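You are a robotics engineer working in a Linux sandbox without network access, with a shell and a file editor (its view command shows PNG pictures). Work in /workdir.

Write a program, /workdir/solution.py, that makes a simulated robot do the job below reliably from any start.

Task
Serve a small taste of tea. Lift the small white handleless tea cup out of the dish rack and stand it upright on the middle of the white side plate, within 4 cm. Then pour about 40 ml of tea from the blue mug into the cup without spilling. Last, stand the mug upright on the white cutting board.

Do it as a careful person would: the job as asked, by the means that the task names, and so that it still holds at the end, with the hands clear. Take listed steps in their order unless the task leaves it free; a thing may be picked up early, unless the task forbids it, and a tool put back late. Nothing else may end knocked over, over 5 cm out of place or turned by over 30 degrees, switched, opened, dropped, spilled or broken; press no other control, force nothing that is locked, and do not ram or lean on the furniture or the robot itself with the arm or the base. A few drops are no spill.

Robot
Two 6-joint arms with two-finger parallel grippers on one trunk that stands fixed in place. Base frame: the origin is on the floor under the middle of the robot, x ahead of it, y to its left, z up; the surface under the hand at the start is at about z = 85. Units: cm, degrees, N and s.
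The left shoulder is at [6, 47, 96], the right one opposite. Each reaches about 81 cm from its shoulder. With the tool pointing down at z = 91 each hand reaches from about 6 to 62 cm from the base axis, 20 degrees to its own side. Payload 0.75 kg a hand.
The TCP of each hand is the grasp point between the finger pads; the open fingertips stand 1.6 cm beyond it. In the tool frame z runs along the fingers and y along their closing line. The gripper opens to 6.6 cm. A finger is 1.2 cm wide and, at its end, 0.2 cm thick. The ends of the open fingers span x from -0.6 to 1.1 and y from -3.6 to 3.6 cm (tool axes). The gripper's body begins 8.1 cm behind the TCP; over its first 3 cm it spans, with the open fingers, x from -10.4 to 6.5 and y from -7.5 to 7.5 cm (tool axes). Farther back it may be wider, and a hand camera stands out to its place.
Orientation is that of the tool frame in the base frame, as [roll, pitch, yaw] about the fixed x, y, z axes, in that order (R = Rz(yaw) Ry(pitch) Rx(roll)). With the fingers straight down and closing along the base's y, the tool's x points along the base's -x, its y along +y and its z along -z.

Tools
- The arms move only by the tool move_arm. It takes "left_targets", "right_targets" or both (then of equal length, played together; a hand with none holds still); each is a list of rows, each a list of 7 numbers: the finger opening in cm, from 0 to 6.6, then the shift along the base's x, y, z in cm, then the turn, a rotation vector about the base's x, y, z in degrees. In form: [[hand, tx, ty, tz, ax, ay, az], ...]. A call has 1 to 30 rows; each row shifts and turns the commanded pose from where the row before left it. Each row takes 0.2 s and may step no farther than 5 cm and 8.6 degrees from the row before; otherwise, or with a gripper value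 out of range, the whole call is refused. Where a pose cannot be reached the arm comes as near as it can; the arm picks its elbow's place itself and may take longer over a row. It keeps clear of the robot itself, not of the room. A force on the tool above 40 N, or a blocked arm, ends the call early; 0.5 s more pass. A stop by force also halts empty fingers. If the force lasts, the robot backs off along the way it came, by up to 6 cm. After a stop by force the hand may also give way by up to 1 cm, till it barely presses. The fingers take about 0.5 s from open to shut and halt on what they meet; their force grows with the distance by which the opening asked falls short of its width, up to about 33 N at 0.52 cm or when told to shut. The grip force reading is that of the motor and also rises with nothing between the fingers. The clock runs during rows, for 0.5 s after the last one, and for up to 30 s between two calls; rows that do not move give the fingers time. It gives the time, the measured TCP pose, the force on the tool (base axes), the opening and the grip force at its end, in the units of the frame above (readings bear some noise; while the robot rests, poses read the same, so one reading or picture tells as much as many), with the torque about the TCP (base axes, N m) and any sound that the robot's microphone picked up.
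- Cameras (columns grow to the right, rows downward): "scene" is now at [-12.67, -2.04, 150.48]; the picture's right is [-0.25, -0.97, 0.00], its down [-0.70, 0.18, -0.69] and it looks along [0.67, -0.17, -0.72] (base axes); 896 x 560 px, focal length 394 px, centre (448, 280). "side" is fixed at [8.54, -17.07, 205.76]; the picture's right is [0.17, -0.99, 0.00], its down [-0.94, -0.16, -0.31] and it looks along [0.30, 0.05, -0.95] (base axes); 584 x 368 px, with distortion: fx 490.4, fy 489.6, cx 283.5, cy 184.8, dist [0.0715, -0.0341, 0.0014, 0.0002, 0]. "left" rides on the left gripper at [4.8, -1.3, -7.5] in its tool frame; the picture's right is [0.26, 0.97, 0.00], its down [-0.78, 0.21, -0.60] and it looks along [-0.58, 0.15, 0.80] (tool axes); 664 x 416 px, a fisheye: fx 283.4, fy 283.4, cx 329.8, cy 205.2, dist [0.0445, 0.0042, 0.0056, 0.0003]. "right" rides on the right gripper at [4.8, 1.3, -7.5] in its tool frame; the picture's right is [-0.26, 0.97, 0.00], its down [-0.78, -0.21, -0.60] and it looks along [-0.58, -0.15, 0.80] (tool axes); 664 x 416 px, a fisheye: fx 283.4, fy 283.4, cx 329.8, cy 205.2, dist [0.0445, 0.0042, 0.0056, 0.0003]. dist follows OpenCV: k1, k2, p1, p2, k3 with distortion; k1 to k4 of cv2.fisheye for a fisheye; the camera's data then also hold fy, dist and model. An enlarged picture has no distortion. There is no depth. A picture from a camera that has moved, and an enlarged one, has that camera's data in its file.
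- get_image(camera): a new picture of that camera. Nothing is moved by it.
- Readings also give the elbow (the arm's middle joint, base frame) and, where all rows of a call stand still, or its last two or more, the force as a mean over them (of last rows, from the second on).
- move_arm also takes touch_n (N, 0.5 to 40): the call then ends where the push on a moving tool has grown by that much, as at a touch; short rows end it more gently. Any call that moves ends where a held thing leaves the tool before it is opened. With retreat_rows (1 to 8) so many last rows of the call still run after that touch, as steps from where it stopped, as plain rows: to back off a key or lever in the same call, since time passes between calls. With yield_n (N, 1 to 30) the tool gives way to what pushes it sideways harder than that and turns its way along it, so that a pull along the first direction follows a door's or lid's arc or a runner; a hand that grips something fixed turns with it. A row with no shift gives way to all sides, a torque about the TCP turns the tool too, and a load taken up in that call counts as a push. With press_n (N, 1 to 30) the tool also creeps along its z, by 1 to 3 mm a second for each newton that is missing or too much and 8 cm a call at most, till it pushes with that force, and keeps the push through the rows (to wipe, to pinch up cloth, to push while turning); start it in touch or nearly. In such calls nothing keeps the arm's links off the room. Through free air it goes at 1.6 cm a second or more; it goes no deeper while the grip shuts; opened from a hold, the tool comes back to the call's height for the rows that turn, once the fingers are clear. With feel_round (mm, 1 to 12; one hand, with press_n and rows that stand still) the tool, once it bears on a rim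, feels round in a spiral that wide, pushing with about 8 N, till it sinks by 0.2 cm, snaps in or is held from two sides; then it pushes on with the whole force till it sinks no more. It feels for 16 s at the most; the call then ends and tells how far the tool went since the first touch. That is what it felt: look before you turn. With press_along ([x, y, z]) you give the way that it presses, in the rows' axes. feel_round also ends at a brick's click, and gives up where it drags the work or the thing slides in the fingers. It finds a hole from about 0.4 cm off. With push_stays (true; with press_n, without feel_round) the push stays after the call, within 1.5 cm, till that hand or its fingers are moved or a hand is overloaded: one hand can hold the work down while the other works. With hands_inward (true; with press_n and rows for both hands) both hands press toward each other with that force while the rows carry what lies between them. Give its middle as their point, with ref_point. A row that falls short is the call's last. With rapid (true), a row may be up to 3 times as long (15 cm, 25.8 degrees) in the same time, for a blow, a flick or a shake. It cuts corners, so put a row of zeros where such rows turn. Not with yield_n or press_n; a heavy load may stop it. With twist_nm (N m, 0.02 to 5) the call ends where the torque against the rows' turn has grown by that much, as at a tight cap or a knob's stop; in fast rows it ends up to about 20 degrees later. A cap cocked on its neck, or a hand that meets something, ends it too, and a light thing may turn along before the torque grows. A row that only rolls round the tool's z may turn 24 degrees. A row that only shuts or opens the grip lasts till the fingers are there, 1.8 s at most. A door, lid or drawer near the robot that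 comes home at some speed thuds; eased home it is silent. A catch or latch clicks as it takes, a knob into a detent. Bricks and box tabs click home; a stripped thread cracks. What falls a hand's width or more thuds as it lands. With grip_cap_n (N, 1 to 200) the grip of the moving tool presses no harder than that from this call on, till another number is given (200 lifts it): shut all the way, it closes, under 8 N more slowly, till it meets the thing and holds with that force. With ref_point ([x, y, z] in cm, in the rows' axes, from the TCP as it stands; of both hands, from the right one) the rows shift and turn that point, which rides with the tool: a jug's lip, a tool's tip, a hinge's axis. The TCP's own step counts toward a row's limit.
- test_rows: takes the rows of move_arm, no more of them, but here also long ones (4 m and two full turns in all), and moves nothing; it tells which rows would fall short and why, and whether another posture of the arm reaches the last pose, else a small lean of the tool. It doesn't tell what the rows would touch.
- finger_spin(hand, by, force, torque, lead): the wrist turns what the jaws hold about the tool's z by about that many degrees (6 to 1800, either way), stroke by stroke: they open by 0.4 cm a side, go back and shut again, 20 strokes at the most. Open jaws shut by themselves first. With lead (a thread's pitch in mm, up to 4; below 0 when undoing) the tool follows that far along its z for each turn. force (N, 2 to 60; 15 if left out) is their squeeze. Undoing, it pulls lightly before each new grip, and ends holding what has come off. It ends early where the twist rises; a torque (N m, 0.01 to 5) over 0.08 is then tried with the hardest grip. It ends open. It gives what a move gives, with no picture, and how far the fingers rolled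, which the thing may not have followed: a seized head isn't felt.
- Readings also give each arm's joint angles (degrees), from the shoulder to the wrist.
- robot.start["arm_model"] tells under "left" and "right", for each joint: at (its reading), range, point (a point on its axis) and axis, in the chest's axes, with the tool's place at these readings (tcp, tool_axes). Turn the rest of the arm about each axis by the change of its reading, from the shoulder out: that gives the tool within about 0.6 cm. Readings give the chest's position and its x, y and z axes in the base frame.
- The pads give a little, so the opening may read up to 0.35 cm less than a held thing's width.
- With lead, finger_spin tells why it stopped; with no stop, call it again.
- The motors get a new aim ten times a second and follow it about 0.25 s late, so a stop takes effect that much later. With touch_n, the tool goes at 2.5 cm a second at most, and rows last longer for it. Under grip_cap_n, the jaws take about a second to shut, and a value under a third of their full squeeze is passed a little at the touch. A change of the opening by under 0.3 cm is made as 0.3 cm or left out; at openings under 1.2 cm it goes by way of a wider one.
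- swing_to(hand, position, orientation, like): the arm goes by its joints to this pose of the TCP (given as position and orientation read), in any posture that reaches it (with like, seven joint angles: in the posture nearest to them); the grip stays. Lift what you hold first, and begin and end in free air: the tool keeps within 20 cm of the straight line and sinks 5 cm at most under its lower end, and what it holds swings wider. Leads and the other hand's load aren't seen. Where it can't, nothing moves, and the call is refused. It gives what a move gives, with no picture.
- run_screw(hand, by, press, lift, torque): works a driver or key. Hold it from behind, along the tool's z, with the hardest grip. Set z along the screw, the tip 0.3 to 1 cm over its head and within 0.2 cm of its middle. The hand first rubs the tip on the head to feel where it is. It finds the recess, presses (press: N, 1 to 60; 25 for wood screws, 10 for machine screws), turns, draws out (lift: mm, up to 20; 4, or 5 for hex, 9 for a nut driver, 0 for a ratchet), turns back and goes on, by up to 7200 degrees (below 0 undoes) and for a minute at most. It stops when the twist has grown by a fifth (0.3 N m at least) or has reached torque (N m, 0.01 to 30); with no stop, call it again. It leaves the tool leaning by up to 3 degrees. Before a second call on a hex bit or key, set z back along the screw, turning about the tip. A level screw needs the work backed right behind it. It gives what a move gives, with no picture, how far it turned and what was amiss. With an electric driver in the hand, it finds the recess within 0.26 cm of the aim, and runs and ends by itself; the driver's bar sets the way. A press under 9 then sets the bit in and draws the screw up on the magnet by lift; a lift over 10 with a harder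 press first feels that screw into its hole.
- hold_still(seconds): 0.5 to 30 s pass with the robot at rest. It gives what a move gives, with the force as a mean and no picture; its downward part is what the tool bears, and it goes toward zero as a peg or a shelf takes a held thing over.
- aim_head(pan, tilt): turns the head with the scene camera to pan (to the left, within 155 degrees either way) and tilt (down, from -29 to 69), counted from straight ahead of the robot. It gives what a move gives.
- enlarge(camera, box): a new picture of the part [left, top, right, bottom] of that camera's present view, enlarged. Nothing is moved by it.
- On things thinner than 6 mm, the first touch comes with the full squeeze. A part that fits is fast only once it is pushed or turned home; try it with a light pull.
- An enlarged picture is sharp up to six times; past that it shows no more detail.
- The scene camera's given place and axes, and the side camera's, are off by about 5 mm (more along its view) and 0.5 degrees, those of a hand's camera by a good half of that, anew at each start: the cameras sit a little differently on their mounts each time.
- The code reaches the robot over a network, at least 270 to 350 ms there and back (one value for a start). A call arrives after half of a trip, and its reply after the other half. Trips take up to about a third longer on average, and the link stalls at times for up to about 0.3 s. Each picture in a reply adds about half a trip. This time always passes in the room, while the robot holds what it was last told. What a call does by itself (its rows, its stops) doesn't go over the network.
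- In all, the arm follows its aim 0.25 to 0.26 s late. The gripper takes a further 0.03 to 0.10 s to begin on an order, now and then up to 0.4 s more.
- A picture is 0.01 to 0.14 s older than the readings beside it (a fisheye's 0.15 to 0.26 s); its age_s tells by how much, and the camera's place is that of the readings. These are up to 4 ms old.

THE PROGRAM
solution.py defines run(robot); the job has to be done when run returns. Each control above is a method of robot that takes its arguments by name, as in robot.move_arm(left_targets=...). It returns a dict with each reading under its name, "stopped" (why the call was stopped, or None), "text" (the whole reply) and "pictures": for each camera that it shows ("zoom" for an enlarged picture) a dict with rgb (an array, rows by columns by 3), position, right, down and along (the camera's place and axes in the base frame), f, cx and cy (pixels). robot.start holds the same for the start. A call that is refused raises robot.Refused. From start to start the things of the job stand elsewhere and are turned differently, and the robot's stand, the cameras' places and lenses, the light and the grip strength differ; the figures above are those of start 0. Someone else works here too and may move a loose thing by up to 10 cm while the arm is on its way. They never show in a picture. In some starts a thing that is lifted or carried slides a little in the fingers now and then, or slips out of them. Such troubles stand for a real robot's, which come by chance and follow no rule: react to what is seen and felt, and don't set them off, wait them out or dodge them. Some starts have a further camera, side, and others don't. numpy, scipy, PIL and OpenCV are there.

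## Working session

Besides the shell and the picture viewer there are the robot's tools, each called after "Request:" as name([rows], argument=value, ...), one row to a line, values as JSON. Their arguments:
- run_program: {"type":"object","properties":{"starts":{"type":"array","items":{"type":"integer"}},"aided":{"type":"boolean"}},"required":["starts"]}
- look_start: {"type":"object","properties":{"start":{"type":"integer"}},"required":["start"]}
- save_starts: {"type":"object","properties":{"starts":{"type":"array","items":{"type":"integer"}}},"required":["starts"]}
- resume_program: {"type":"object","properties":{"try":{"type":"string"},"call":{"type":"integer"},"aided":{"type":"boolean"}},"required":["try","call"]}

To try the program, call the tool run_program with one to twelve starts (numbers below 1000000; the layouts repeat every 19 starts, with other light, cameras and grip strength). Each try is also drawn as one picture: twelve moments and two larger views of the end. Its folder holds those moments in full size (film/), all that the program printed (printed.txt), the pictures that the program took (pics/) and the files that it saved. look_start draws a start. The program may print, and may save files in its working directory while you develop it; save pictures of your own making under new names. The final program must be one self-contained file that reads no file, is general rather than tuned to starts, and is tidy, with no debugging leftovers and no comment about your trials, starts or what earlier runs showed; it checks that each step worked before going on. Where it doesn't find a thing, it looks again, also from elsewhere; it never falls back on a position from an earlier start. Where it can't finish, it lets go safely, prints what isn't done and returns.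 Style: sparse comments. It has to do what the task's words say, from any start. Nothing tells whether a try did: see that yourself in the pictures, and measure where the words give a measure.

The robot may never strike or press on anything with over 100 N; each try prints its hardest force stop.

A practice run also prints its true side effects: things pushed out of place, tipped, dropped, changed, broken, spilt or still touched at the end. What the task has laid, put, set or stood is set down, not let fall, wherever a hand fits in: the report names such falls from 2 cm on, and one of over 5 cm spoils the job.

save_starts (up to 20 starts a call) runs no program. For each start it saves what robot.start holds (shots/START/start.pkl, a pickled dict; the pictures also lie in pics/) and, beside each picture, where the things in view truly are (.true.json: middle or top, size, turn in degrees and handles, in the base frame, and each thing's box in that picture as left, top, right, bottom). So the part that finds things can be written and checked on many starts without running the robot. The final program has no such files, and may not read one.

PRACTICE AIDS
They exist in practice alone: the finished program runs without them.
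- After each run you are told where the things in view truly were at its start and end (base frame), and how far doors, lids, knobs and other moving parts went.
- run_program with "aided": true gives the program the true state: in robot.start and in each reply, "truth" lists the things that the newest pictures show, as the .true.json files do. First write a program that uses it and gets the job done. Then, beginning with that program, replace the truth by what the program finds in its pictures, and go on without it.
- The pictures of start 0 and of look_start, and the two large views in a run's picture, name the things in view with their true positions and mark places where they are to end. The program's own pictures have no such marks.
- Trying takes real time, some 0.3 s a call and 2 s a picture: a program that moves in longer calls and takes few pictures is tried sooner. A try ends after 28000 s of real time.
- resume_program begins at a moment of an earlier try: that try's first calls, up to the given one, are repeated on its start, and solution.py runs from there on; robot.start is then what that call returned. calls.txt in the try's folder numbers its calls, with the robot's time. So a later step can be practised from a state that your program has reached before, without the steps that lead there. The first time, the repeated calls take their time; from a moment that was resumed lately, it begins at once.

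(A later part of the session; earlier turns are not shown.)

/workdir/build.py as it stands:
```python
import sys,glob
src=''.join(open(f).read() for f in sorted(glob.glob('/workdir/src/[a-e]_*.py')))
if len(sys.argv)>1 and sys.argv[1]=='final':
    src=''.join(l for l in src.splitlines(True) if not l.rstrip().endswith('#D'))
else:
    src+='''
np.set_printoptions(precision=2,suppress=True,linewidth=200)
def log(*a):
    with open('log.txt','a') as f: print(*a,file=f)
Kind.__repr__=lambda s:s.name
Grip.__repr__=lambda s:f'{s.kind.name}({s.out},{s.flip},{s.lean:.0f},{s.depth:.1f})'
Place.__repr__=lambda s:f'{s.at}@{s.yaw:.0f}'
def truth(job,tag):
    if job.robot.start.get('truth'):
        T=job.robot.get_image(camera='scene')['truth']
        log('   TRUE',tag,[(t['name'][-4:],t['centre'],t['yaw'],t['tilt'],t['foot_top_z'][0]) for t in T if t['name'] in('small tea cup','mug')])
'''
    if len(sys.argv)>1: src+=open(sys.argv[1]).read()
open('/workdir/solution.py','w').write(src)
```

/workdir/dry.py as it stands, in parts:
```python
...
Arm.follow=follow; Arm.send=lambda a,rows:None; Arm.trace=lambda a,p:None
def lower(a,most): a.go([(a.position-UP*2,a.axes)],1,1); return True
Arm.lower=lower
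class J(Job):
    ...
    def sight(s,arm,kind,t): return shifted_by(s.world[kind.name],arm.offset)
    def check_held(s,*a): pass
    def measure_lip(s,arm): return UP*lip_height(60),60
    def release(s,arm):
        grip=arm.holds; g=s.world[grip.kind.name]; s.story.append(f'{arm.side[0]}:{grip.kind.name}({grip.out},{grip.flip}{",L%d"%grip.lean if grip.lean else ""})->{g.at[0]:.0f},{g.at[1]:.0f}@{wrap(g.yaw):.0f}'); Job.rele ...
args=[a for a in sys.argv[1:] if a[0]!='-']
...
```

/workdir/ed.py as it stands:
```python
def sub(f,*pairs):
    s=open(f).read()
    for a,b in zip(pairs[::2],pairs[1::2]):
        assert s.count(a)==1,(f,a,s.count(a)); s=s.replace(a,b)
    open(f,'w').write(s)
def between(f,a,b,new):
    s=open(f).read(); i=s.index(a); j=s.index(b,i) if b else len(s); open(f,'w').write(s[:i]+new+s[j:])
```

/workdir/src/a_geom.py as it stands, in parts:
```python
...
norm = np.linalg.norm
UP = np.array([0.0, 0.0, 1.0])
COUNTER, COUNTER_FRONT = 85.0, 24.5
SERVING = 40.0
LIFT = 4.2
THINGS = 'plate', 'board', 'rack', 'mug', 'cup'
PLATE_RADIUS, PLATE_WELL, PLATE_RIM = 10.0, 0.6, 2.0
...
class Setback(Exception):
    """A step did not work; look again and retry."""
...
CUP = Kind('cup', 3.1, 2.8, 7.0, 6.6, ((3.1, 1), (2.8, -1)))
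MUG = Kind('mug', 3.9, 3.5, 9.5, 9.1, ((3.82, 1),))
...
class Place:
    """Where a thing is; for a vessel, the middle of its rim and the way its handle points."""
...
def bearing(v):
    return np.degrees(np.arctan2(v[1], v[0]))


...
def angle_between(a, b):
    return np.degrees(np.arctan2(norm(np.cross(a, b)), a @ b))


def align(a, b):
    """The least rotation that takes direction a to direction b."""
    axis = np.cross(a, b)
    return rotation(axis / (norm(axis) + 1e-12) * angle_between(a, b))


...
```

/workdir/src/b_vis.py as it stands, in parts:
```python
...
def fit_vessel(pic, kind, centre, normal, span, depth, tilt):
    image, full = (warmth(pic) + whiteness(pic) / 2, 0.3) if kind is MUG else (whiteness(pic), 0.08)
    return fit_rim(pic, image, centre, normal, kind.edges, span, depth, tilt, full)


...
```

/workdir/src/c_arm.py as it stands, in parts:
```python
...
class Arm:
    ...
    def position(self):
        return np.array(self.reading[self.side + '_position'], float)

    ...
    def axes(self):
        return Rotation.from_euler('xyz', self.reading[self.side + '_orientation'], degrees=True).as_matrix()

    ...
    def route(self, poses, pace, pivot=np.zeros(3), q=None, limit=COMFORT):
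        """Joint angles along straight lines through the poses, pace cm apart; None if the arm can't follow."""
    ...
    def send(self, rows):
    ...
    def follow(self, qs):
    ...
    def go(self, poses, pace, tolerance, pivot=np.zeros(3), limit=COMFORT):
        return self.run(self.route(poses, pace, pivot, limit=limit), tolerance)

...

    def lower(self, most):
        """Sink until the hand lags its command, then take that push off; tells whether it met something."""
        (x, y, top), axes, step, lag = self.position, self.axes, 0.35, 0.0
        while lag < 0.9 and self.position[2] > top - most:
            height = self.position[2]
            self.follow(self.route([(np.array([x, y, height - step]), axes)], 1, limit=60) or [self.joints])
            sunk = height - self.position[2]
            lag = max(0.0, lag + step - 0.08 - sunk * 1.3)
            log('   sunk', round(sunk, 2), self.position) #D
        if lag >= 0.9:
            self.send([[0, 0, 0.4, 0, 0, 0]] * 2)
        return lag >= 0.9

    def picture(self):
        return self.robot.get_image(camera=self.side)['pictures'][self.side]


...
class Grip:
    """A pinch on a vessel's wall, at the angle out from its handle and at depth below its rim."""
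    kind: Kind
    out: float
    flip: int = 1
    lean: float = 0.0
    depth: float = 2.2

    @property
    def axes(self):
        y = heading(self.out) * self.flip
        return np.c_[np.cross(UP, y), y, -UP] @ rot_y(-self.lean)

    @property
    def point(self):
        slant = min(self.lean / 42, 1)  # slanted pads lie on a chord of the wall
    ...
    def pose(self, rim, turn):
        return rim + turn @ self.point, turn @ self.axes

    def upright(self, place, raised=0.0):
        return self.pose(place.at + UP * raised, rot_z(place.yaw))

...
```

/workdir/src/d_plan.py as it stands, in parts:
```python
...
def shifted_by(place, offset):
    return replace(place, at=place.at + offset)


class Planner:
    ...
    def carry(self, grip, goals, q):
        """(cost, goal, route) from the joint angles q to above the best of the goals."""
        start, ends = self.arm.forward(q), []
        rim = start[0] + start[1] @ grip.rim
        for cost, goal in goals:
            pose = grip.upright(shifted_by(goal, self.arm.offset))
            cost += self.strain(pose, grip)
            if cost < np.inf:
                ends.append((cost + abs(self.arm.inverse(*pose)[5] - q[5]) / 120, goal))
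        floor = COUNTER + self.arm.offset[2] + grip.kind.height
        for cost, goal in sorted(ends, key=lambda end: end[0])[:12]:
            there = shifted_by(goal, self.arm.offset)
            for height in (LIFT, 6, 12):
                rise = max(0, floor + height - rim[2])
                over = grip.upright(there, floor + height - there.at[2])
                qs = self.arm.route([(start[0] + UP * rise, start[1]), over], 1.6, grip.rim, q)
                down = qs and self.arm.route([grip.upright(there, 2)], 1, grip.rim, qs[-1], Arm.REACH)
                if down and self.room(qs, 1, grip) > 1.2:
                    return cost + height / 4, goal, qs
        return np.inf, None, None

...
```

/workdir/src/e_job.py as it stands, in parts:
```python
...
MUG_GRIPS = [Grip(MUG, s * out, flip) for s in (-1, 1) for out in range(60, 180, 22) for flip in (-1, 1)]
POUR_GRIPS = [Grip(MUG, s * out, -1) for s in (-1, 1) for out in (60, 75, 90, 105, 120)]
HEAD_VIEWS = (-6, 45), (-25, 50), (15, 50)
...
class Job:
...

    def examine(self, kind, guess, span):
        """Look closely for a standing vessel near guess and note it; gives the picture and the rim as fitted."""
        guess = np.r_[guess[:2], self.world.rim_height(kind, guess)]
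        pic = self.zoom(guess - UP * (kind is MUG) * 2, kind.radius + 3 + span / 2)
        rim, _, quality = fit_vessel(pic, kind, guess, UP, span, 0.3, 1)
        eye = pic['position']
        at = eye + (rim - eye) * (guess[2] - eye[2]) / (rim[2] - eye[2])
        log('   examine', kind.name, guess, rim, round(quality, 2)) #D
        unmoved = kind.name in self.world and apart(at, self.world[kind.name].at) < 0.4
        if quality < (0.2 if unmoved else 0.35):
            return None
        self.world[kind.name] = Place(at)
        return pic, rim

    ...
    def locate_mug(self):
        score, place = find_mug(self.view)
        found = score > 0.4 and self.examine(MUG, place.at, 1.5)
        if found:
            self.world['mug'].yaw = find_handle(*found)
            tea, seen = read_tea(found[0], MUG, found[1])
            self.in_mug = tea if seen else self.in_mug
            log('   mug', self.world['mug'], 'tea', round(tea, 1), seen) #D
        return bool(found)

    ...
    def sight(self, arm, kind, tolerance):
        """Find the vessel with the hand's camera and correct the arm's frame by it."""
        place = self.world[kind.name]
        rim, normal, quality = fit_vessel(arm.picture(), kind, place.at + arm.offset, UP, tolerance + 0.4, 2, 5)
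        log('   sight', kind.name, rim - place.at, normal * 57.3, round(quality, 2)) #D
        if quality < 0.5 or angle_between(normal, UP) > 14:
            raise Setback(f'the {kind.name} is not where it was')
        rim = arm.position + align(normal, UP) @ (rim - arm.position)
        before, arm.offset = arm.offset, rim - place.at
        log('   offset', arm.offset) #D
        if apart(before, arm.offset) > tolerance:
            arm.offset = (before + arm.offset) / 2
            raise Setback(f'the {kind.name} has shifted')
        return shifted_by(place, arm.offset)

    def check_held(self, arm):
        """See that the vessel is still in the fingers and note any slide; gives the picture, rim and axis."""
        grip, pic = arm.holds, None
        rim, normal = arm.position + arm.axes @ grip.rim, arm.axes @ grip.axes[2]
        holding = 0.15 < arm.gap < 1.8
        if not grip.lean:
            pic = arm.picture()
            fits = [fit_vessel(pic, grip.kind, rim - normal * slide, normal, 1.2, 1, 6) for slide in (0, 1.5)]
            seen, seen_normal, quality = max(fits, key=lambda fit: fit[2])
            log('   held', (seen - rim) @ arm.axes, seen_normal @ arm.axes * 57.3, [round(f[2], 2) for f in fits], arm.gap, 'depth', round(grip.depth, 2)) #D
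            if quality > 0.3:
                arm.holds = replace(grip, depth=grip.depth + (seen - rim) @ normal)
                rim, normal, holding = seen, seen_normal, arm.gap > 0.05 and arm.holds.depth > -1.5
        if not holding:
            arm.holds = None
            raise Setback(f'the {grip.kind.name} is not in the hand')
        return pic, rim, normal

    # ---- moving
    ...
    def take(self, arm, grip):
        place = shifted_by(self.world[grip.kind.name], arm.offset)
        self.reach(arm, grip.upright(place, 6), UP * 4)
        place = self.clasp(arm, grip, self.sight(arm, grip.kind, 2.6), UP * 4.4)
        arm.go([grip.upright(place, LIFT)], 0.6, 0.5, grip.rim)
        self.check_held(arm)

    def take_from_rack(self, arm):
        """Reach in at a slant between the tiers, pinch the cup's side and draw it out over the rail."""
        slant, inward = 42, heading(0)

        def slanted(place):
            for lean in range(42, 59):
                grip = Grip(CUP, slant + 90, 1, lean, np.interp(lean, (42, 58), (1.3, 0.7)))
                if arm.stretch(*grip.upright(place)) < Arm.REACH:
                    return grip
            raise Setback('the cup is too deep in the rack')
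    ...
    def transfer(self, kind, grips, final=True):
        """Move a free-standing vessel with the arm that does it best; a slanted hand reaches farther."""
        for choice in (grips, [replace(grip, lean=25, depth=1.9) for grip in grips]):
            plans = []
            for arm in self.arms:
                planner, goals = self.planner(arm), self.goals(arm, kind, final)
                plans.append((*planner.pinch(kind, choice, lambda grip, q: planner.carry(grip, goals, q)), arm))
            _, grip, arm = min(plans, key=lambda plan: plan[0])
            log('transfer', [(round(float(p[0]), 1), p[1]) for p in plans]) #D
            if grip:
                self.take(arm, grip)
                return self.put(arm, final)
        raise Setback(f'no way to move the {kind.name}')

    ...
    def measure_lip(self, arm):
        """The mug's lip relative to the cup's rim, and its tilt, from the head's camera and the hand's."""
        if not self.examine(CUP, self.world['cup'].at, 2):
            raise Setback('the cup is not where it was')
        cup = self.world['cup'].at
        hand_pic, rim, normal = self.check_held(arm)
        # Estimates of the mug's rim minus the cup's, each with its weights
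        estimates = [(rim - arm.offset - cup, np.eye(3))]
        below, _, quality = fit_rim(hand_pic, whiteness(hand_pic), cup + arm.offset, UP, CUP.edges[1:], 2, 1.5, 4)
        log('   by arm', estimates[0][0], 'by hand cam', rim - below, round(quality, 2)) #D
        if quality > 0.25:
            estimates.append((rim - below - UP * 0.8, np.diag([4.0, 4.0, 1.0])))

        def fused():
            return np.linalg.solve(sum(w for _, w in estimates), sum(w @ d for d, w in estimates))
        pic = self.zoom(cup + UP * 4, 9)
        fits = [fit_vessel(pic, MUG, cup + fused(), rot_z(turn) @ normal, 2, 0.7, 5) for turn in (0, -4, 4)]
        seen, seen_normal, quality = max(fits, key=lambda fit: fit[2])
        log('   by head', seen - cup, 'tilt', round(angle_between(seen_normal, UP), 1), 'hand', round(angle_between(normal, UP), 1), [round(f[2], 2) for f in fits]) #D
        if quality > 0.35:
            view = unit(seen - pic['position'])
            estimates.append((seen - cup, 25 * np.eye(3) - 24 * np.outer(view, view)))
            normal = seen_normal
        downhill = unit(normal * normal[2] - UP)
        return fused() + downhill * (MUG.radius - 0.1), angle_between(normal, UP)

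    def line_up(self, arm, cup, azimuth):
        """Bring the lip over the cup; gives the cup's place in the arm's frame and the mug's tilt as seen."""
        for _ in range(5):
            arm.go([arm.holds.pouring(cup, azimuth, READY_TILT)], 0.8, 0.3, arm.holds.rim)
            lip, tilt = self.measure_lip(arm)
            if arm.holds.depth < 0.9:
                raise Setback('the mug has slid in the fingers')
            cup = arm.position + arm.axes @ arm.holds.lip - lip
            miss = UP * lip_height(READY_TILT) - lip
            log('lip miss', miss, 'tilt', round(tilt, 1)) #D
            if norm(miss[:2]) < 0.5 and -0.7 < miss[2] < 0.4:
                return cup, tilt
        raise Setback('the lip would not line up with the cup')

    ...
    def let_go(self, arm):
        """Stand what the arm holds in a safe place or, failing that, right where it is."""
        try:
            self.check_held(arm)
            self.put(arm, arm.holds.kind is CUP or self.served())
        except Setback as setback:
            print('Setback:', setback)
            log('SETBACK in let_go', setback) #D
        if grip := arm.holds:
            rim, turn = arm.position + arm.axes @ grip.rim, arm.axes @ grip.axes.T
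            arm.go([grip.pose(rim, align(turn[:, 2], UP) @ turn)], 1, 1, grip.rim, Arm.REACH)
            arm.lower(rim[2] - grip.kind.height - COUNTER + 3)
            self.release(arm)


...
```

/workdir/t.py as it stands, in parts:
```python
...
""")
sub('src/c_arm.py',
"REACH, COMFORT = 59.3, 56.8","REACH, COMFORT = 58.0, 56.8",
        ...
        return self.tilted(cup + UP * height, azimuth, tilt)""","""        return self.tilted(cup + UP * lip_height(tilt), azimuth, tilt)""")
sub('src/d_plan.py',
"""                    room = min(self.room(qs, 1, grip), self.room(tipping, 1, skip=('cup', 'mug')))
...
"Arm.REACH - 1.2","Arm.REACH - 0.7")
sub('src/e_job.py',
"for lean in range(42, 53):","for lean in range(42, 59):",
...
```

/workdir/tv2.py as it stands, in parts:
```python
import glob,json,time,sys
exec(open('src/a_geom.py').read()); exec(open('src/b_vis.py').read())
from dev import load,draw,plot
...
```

```bash
cd /workdir; python3 - <<'EOF'
from ed import *
sub('src/a_geom.py',"LIFT = 4.2\n","LIFT = 4.7\n")
between('src/c_arm.py',"    def lower(self, most):","    def picture(self):",
'''    def lower(self, pose):
        """Sink toward the pose until the hand lags its command, then take that push off."""
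        (x, y, z), axes = pose
        step, lag = 0.38, 0.0
        while lag < 0.9:
            height = self.position[2]
            if height < z - 3:
                raise Setback(f'the {self.holds.kind.name} met nothing to stand on')
            self.follow(self.route([(np.array([x, y, height - step]), axes)], 1, limit=self.REACH) or [self.joints])
            sunk = height - self.position[2]
            lag = max(0.0, lag + step - 0.1 - sunk * 1.3)
            log('   sunk', round(sunk, 2), self.position) #D
        log('   touched', self.position - pose[0]) #D
        self.send([[0, 0, 0.4, 0, 0, 0]] * 2)

''')
sub('src/c_arm.py',"    depth: float = 2.2\n","    depth: float = 1.7\n")
sub('src/d_plan.py',"""            for height in (LIFT, 6, 12):
                rise = max(0, floor + height - rim[2])
                over = grip.upright(there, floor + height - there.at[2])
                qs = self.arm.route([(start[0] + UP * rise, start[1]), over], 1.6, grip.rim, q)
                down = qs and self.arm.route([grip.upright(there, 2)], 1, grip.rim, qs[-1], Arm.REACH)
""","""            for height in (LIFT, 6.5, 12):
                rise = max(0, floor + height - rim[2])
                poses = [(start[0] + UP * rise, start[1]), grip.upright(there, height)]
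                qs = self.arm.route(poses, 1.6, grip.rim, q)
                down = qs and self.arm.route([grip.upright(there)], 1, grip.rim, qs[-1], Arm.REACH)
""")
sub('src/e_job.py',
"POUR_GRIPS = [Grip(MUG, s * out, -1) for","POUR_GRIPS = [Grip(MUG, s * out, -1, depth=2.2) for",
"replace(grip, lean=25, depth=1.9)","replace(grip, lean=25)",
"    def examine(self, kind, guess, span):","    def examine(self, kind, guess, span, tilt=1):",
"fit_vessel(pic, kind, guess, UP, span, 0.3, 1)","fit_vessel(pic, kind, guess, UP, span, 0.3, tilt)",
"found = score > 0.4 and self.examine(MUG, place.at, 1.5)","found = score > 0.4 and (self.examine(MUG, place.at, 1.5) or self.examine(MUG, place.at, 2.5, 12))",
"angle_between(normal, UP) > 14:","angle_between(normal, UP) > 18:",
"""        self.check_held(arm)
        arm.go([arm.holds.upright(shifted_by(goal, arm.offset), 2)], 0.8, 0.4, arm.holds.rim, Arm.REACH)
        truth(self, 'over') #D
        if not arm.lower(4.5):
            raise Setback(f'the {kind.name} met nothing to stand on')
        self.world[kind.name] = goal
        self.release(arm)

    def release(self, arm):
        grip, arm.holds = arm.holds, None
""","""        self.check_held(arm)
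        truth(self, 'over') #D
        self.stand(arm, shifted_by(goal, arm.offset))

    def stand(self, arm, place):
        \"\"\"Lower the vessel by touch onto this place in the arm's frame, and leave it.\"\"\"
        arm.lower(arm.holds.upright(place))
        grip, arm.holds = arm.holds, None
        self.world[grip.kind.name] = shifted_by(place, -arm.offset)
""",
"""        arm.go([grip.upright(place, LIFT)], 0.6, 0.5, grip.rim)
        self.check_held(arm)
""","""        arm.go([grip.upright(place, LIFT)], 0.6, 0.5, grip.rim)
        seen = self.check_held(arm)[0]
        if not (seen or grip.lean) or arm.holds.depth < grip.depth - 1.2:
            self.stand(arm, place)
            raise Setback(f'the {grip.kind.name} has slid in the fingers')
""",
"""        grip, pic = arm.holds, None
        rim, normal = arm.position + arm.axes @ grip.rim, arm.axes @ grip.axes[2]
        holding = 0.15 < arm.gap < 1.8
        if not grip.lean:
            pic = arm.picture()
            fits = [fit_vessel(pic, grip.kind, rim - normal * slide, normal, 1.2, 1, 6) for slide in (0, 1.5)]
            seen, seen_normal, quality = max(fits, key=lambda fit: fit[2])
            log('   held', (seen - rim) @ arm.axes, seen_normal @ arm.axes * 57.3, [round(f[2], 2) for f in fits], arm.gap, 'depth', round(grip.depth, 2)) #D
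            if quality > 0.3:
                arm.holds = replace(grip, depth=grip.depth + (seen - rim) @ normal)
                rim, normal, holding = seen, seen_normal, arm.gap > 0.05 and arm.holds.depth > -1.5
        if not holding:
            arm.holds = None
            raise Setback(f'the {grip.kind.name} is not in the hand')
        return pic, rim, normal
""","""        grip = arm.holds
        if not 0.1 < arm.gap < 1.8:
            arm.holds = None
            raise Setback(f'the {grip.kind.name} is not in the hand')
        if grip.lean:  # the camera has no view of the rim
            return None
        pic, rim, normal = arm.picture(), arm.position + arm.axes @ grip.rim, arm.axes @ grip.axes[2]
        fits = [fit_vessel(pic, grip.kind, rim - normal * slide, normal, 1.2, 1, 6) for slide in (0, 1.4, 2.8)]
        seen, seen_normal, quality = max(fits, key=lambda fit: fit[2] - 0.04 * norm(fit[0] - rim))
        log('   held', (seen - rim) @ arm.axes, seen_normal @ arm.axes * 57.3, [round(f[2], 2) for f in fits], arm.gap, 'depth', round(grip.depth + (seen - rim) @ normal, 2)) #D
        if quality < 0.22:
            return None
        arm.holds = replace(grip, depth=grip.depth + (seen - rim) @ normal)
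        return pic, seen, seen_normal
""",
"        seen = self.check_held(arm)[0]\n        if not (seen or grip.lean) or","        if not (self.check_held(arm) or grip.lean) or",
"""        if not self.examine(CUP, self.world['cup'].at, 2):
            raise Setback('the cup is not where it was')
        cup = self.world['cup'].at
        hand_pic, rim, normal = self.check_held(arm)
""","""        if not self.examine(CUP, self.world['cup'].at, 2):
            raise Setback('the cup is not where it was')
        held = self.check_held(arm)
        if not held or arm.holds.depth < 0.7:
            raise Setback('the mug has slid in the fingers')
        cup, (hand_pic, rim, normal) = self.world['cup'].at, held
""",
"""            if arm.holds.depth < 0.9:
                raise Setback('the mug has slid in the fingers')
            cup = arm""","""            cup = arm""",
"""            arm.go([grip.pose(rim, align(turn[:, 2], UP) @ turn)], 1, 1, grip.rim, Arm.REACH)
            arm.lower(rim[2] - grip.kind.height - COUNTER + 3)
            self.release(arm)
""","""            below = Place(np.r_[rim[:2], COUNTER + grip.kind.height], bearing(align(turn[:, 2], UP) @ turn[:, 0]))
            arm.go([grip.upright(below, rim[2] - below.at[2])], 1, 1, grip.rim, Arm.REACH)
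            self.stand(arm, below)
""",
'''"""See that the vessel is still in the fingers and note any slide; gives the picture, rim and axis."""''',
'''"""See that the vessel is still in the fingers; where its rim shows, note any slide and give the fit."""''')
sub('dry.py',"def lower(a,most): a.go([(a.position-UP*2,a.axes)],1,1); return True","def lower(a,pose): a.go([pose],1,1,limit=58)",
"def check_held(s,*a): pass","def check_held(s,*a): return True",
"""    def release(s,arm):
        grip=arm.holds; g=s.world[grip.kind.name];""","""    def stand(s,arm,g):
        grip=arm.holds;""","Job.release(s,arm)","Job.stand(s,arm,g)")
EOF
python3 build.py; (python3 dry.py > /tmp/d1.txt 2>&1;  ) & python3 dry.py -g0.35 -j7 > /tmp/d2.txt 2>&1; wait; cut -c1-250 /tmp/d1.txt; grep -E "SETB|room \([01]\.[0-9]|room \(-" /tmp/d2.txt | cut -c1-250
```

```text
0 r:cup(132,1,L42)->35,9@20 r:mug(-148,-1)->29,-6@-156 l:mug(-90,-1)->29,-6@170 r:mug(148,-1)->38,-40@120 rows 459 room (3.2, 'pour', 'advance', 2) 5s 
1 r:cup(132,1,L42)->38,15@30 r:mug(60,-1)->30,0@-168 l:mug(-60,-1)->30,0@173 r:mug(60,1)->37,-31@150 rows 450 room (1.4, 'put', 'advance', 0) 7s 
2 r:cup(132,1,L42)->38,12@20 r:mug(148,-1)->29,-3@-170 l:mug(-75,-1)->29,-3@172 r:mug(60,1)->40,-46@120 rows 473 room (2.3, 'put', 'transfer', 1) 7s 
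3 r:cup(132,1,L42)->36,11@20 r:mug(104,1)->29,-4@10 l:mug(105,-1)->29,-4@-9 r:mug(148,1)->42,-44@-60 rows 458 room (1.9, 'put', 'transfer', 3) 7s 
4 r:cup(132,1,L42)->29,9@-15 l:cup(30,1)->36,24@10 l:mug(120,-1)->30,0@63 r:mug(126,1)->40,-37@30 rows 451 room (1.8, 'go', 'lower', 1) 8s 
5 r:cup(132,1,L42)->29,5@0 l:cup(30,1)->35,21@20 l:mug(120,-1)->30,0@63 r:mug(-126,-1)->38,-40@0 rows 444 room (1.8, 'go', 'lower', 1) 9s 
6 r:cup(132,1,L42)->36,15@30 r:mug(-60,1)->30,-1@-138 l:mug(-60,-1)->30,-1@172 r:mug(60,1)->41,-42@120 rows 455 room (1.7, 'put', 'advance', 0) 7s 
7 r:cup(132,1,L42)->30,0@15 l:cup(90,1)->38,18@40 r:mug(170,1)->30,0@27 l:mug(90,-1)->30,2@134 r:mug(104,-1)->41,-34@90 rows 499 room (2.9, 'put', 'transfer', 1) 21s 
8 r:cup(132,1,L42)->30,0@15 l:cup(60,1)->35,23@40 r:mug(-60,1)->30,-1@-138 l:mug(-60,-1)->29,3@-45 r:mug(-82,1)->47,-40@-90 rows 503 room (2.0, 'go', 'lower', 1) 18s 
9 r:cup(132,1,L42)->38,15@30 r:mug(-60,1)->30,-1@-138 l:mug(-60,-1)->30,0@173 r:mug(82,-1)->40,-41@120 rows 439 room (3.4, 'pour', 'advance', 2) 7s 
10 r:cup(132,1,L42)->37,14@30 r:mug(148,1)->30,-2@11 l:mug(105,-1)->30,-3@31 r:mug(-60,-1)->42,-41@-30 rows 452 room (2.1, 'put', 'transfer', 3) 7s 
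11 r:cup(132,1,L42)->29,-4@15 l:cup(90,1)->37,25@50 l:mug(-60,-1)->29,3@-45 r:mug(-60,-1)->35,-34@-90 rows 455 room (0.6, 'go', 'lower', 2) 9s 
12 r:cup(132,1,L42)->39,11@20 r:mug(-60,-1)->29,-3@10 l:mug(105,-1)->29,-2@-7 r:mug(-60,-1)->36,-39@-60 rows 448 room (3.3, 'pour', 'advance', 2) 6s 
13 r:cup(132,1,L42)->29,3@15 l:cup(90,1)->39,19@40 r:mug(104,-1)->30,0@-168 l:mug(-60,-1)->29,3@-45 r:mug(-60,-1)->38,-34@-90 rows 485 room (2.0, 'go', 'lower', 1) 14s 
14 r:cup(132,1,L42)->30,0@15 l:cup(60,1)->37,18@40 r:mug(104,-1)->30,0@-168 l:mug(-60,-1)->29,3@-45 r:mug(-60,-1)->41,-47@-120 rows 487 room (2.9, 'put', 'transfer', 1) 19s 
15 r:cup(132,1,L51)->30,0@-45 l:cup(150,1)->37,22@-20 r:mug(60,1)->30,0@-168 l:mug(-60,-1)->29,3@-45 r:mug(-82,1)->40,-36@-90 rows 515 room (1.3, 'put', 'advance', 0) 17s 
16 r:cup(132,1,L42)->36,11@20 r:mug(-60,1)->29,-4@-170 l:mug(-75,-1)->29,-4@171 r:mug(-170,-1)->37,-34@120 rows 445 room (3.2, 'pour', 'advance', 2) 5s 
17 r:cup(132,1,L42)->30,0@15 l:cup(180,-1)->39,25@40 r:mug(148,1)->30,0@42 l:mug(90,-1)->30,0@93 r:mug(104,1)->40,-36@60 rows 500 room (3.0, 'put', 'transfer', 1) 19s 
18 r:cup(132,1,L42)->38,14@30 r:mug(-126,-1)->30,-1@12 l:mug(105,-1)->30,-3@31 r:mug(-82,-1)->44,-39@-30 rows 440 room (2.1, 'put', 'transfer', 3) 7s 
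3 r:cup(132,1,L25)->35,11@40 r:mug(104,1)->29,-4@11 l:mug(105,-1)->29,-5@-10 r:mug(148,1)->41,-43@-60 rows 458 room (1.9, 'put', 'transfer', 3) 6s 
4 r:cup(132,1,L25)->29,10@15 l:cup(0,1)->35,23@40 l:mug(120,-1)->30,1@62 r:mug(170,1)->41,-36@30 rows 466 room (1.8, 'go', 'lower', 1) 7s 
5 r:cup(132,1,L25)->29,5@15 l:cup(210,-1)->35,21@30 l:mug(120,-1)->30,1@92 r:mug(-148,-1)->38,-41@30 rows 445 room (1.8, 'go', 'lower', 1) 9s 
8 r:cup(132,1,L25)->30,-1@15 l:cup(90,1)->35,24@40 r:mug(-60,1)->30,-1@-137 l:mug(-60,-1)->30,4@-46 r:mug(-60,-1)->48,-40@-90 rows 490 room (1.8, 'go', 'lower', 1) 18s 
11 r:cup(132,1,L25)->29,-5@15 l:cup(90,1)->37,25@50 l:mug(-60,-1)->30,-1@174 r:mug(60,-1)->34,-34@150 rows 490 room (0.4, 'go', 'lower', 2) 7s 
13 r:cup(132,1,L25)->30,4@15 l:cup(90,1)->38,19@40 r:mug(104,-1)->30,1@-169 l:mug(-60,-1)->29,3@-45 r:mug(-60,-1)->38,-33@-90 rows 482 room (1.2, 'put', 'advance', 0) 12s 
18 r:cup(132,1,L25)->30,1@15 l:cup(150,-1)->38,14@30 r:mug(-126,-1)->30,-0@13 l:mug(105,-1)->30,-2@30 r:mug(-82,-1)->43,-39@-30 rows 517 room (1.8, 'go', 'lower', 1) 15s 
```

```bash
cd /workdir; ls; wc -l src/*.py solution.py
```

```text
arm1.py
build.py
dev.py
dry.py
dry0.py
e1.py
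e10.py
e2.py
e3.py
e4.py
e5.py
e6.py
e7.py
e8.py
e9.py
ed.py
kin0.py
lev.py
lev2.py
lev3.py
lev4.py
lib0.py
mont.py
pics
pour_run.sh
pourpics.py
runs
shots
solution.py
src
src_v4
start0
t.py
tab.py
tab2.py
th.py
tl.py
tm.py
tv1.py
tv2.py
tv3.py
tv4.py
tv5.py
tv6.py
vis0.py
x1.py
x2.py
x3.py
x4.py
   117 src/a_geom.py
   262 src/b_vis.py
   244 src/c_arm.py
   183 src/d_plan.py
   429 src/e_job.py
  1246 solution.py
  2481 total
```

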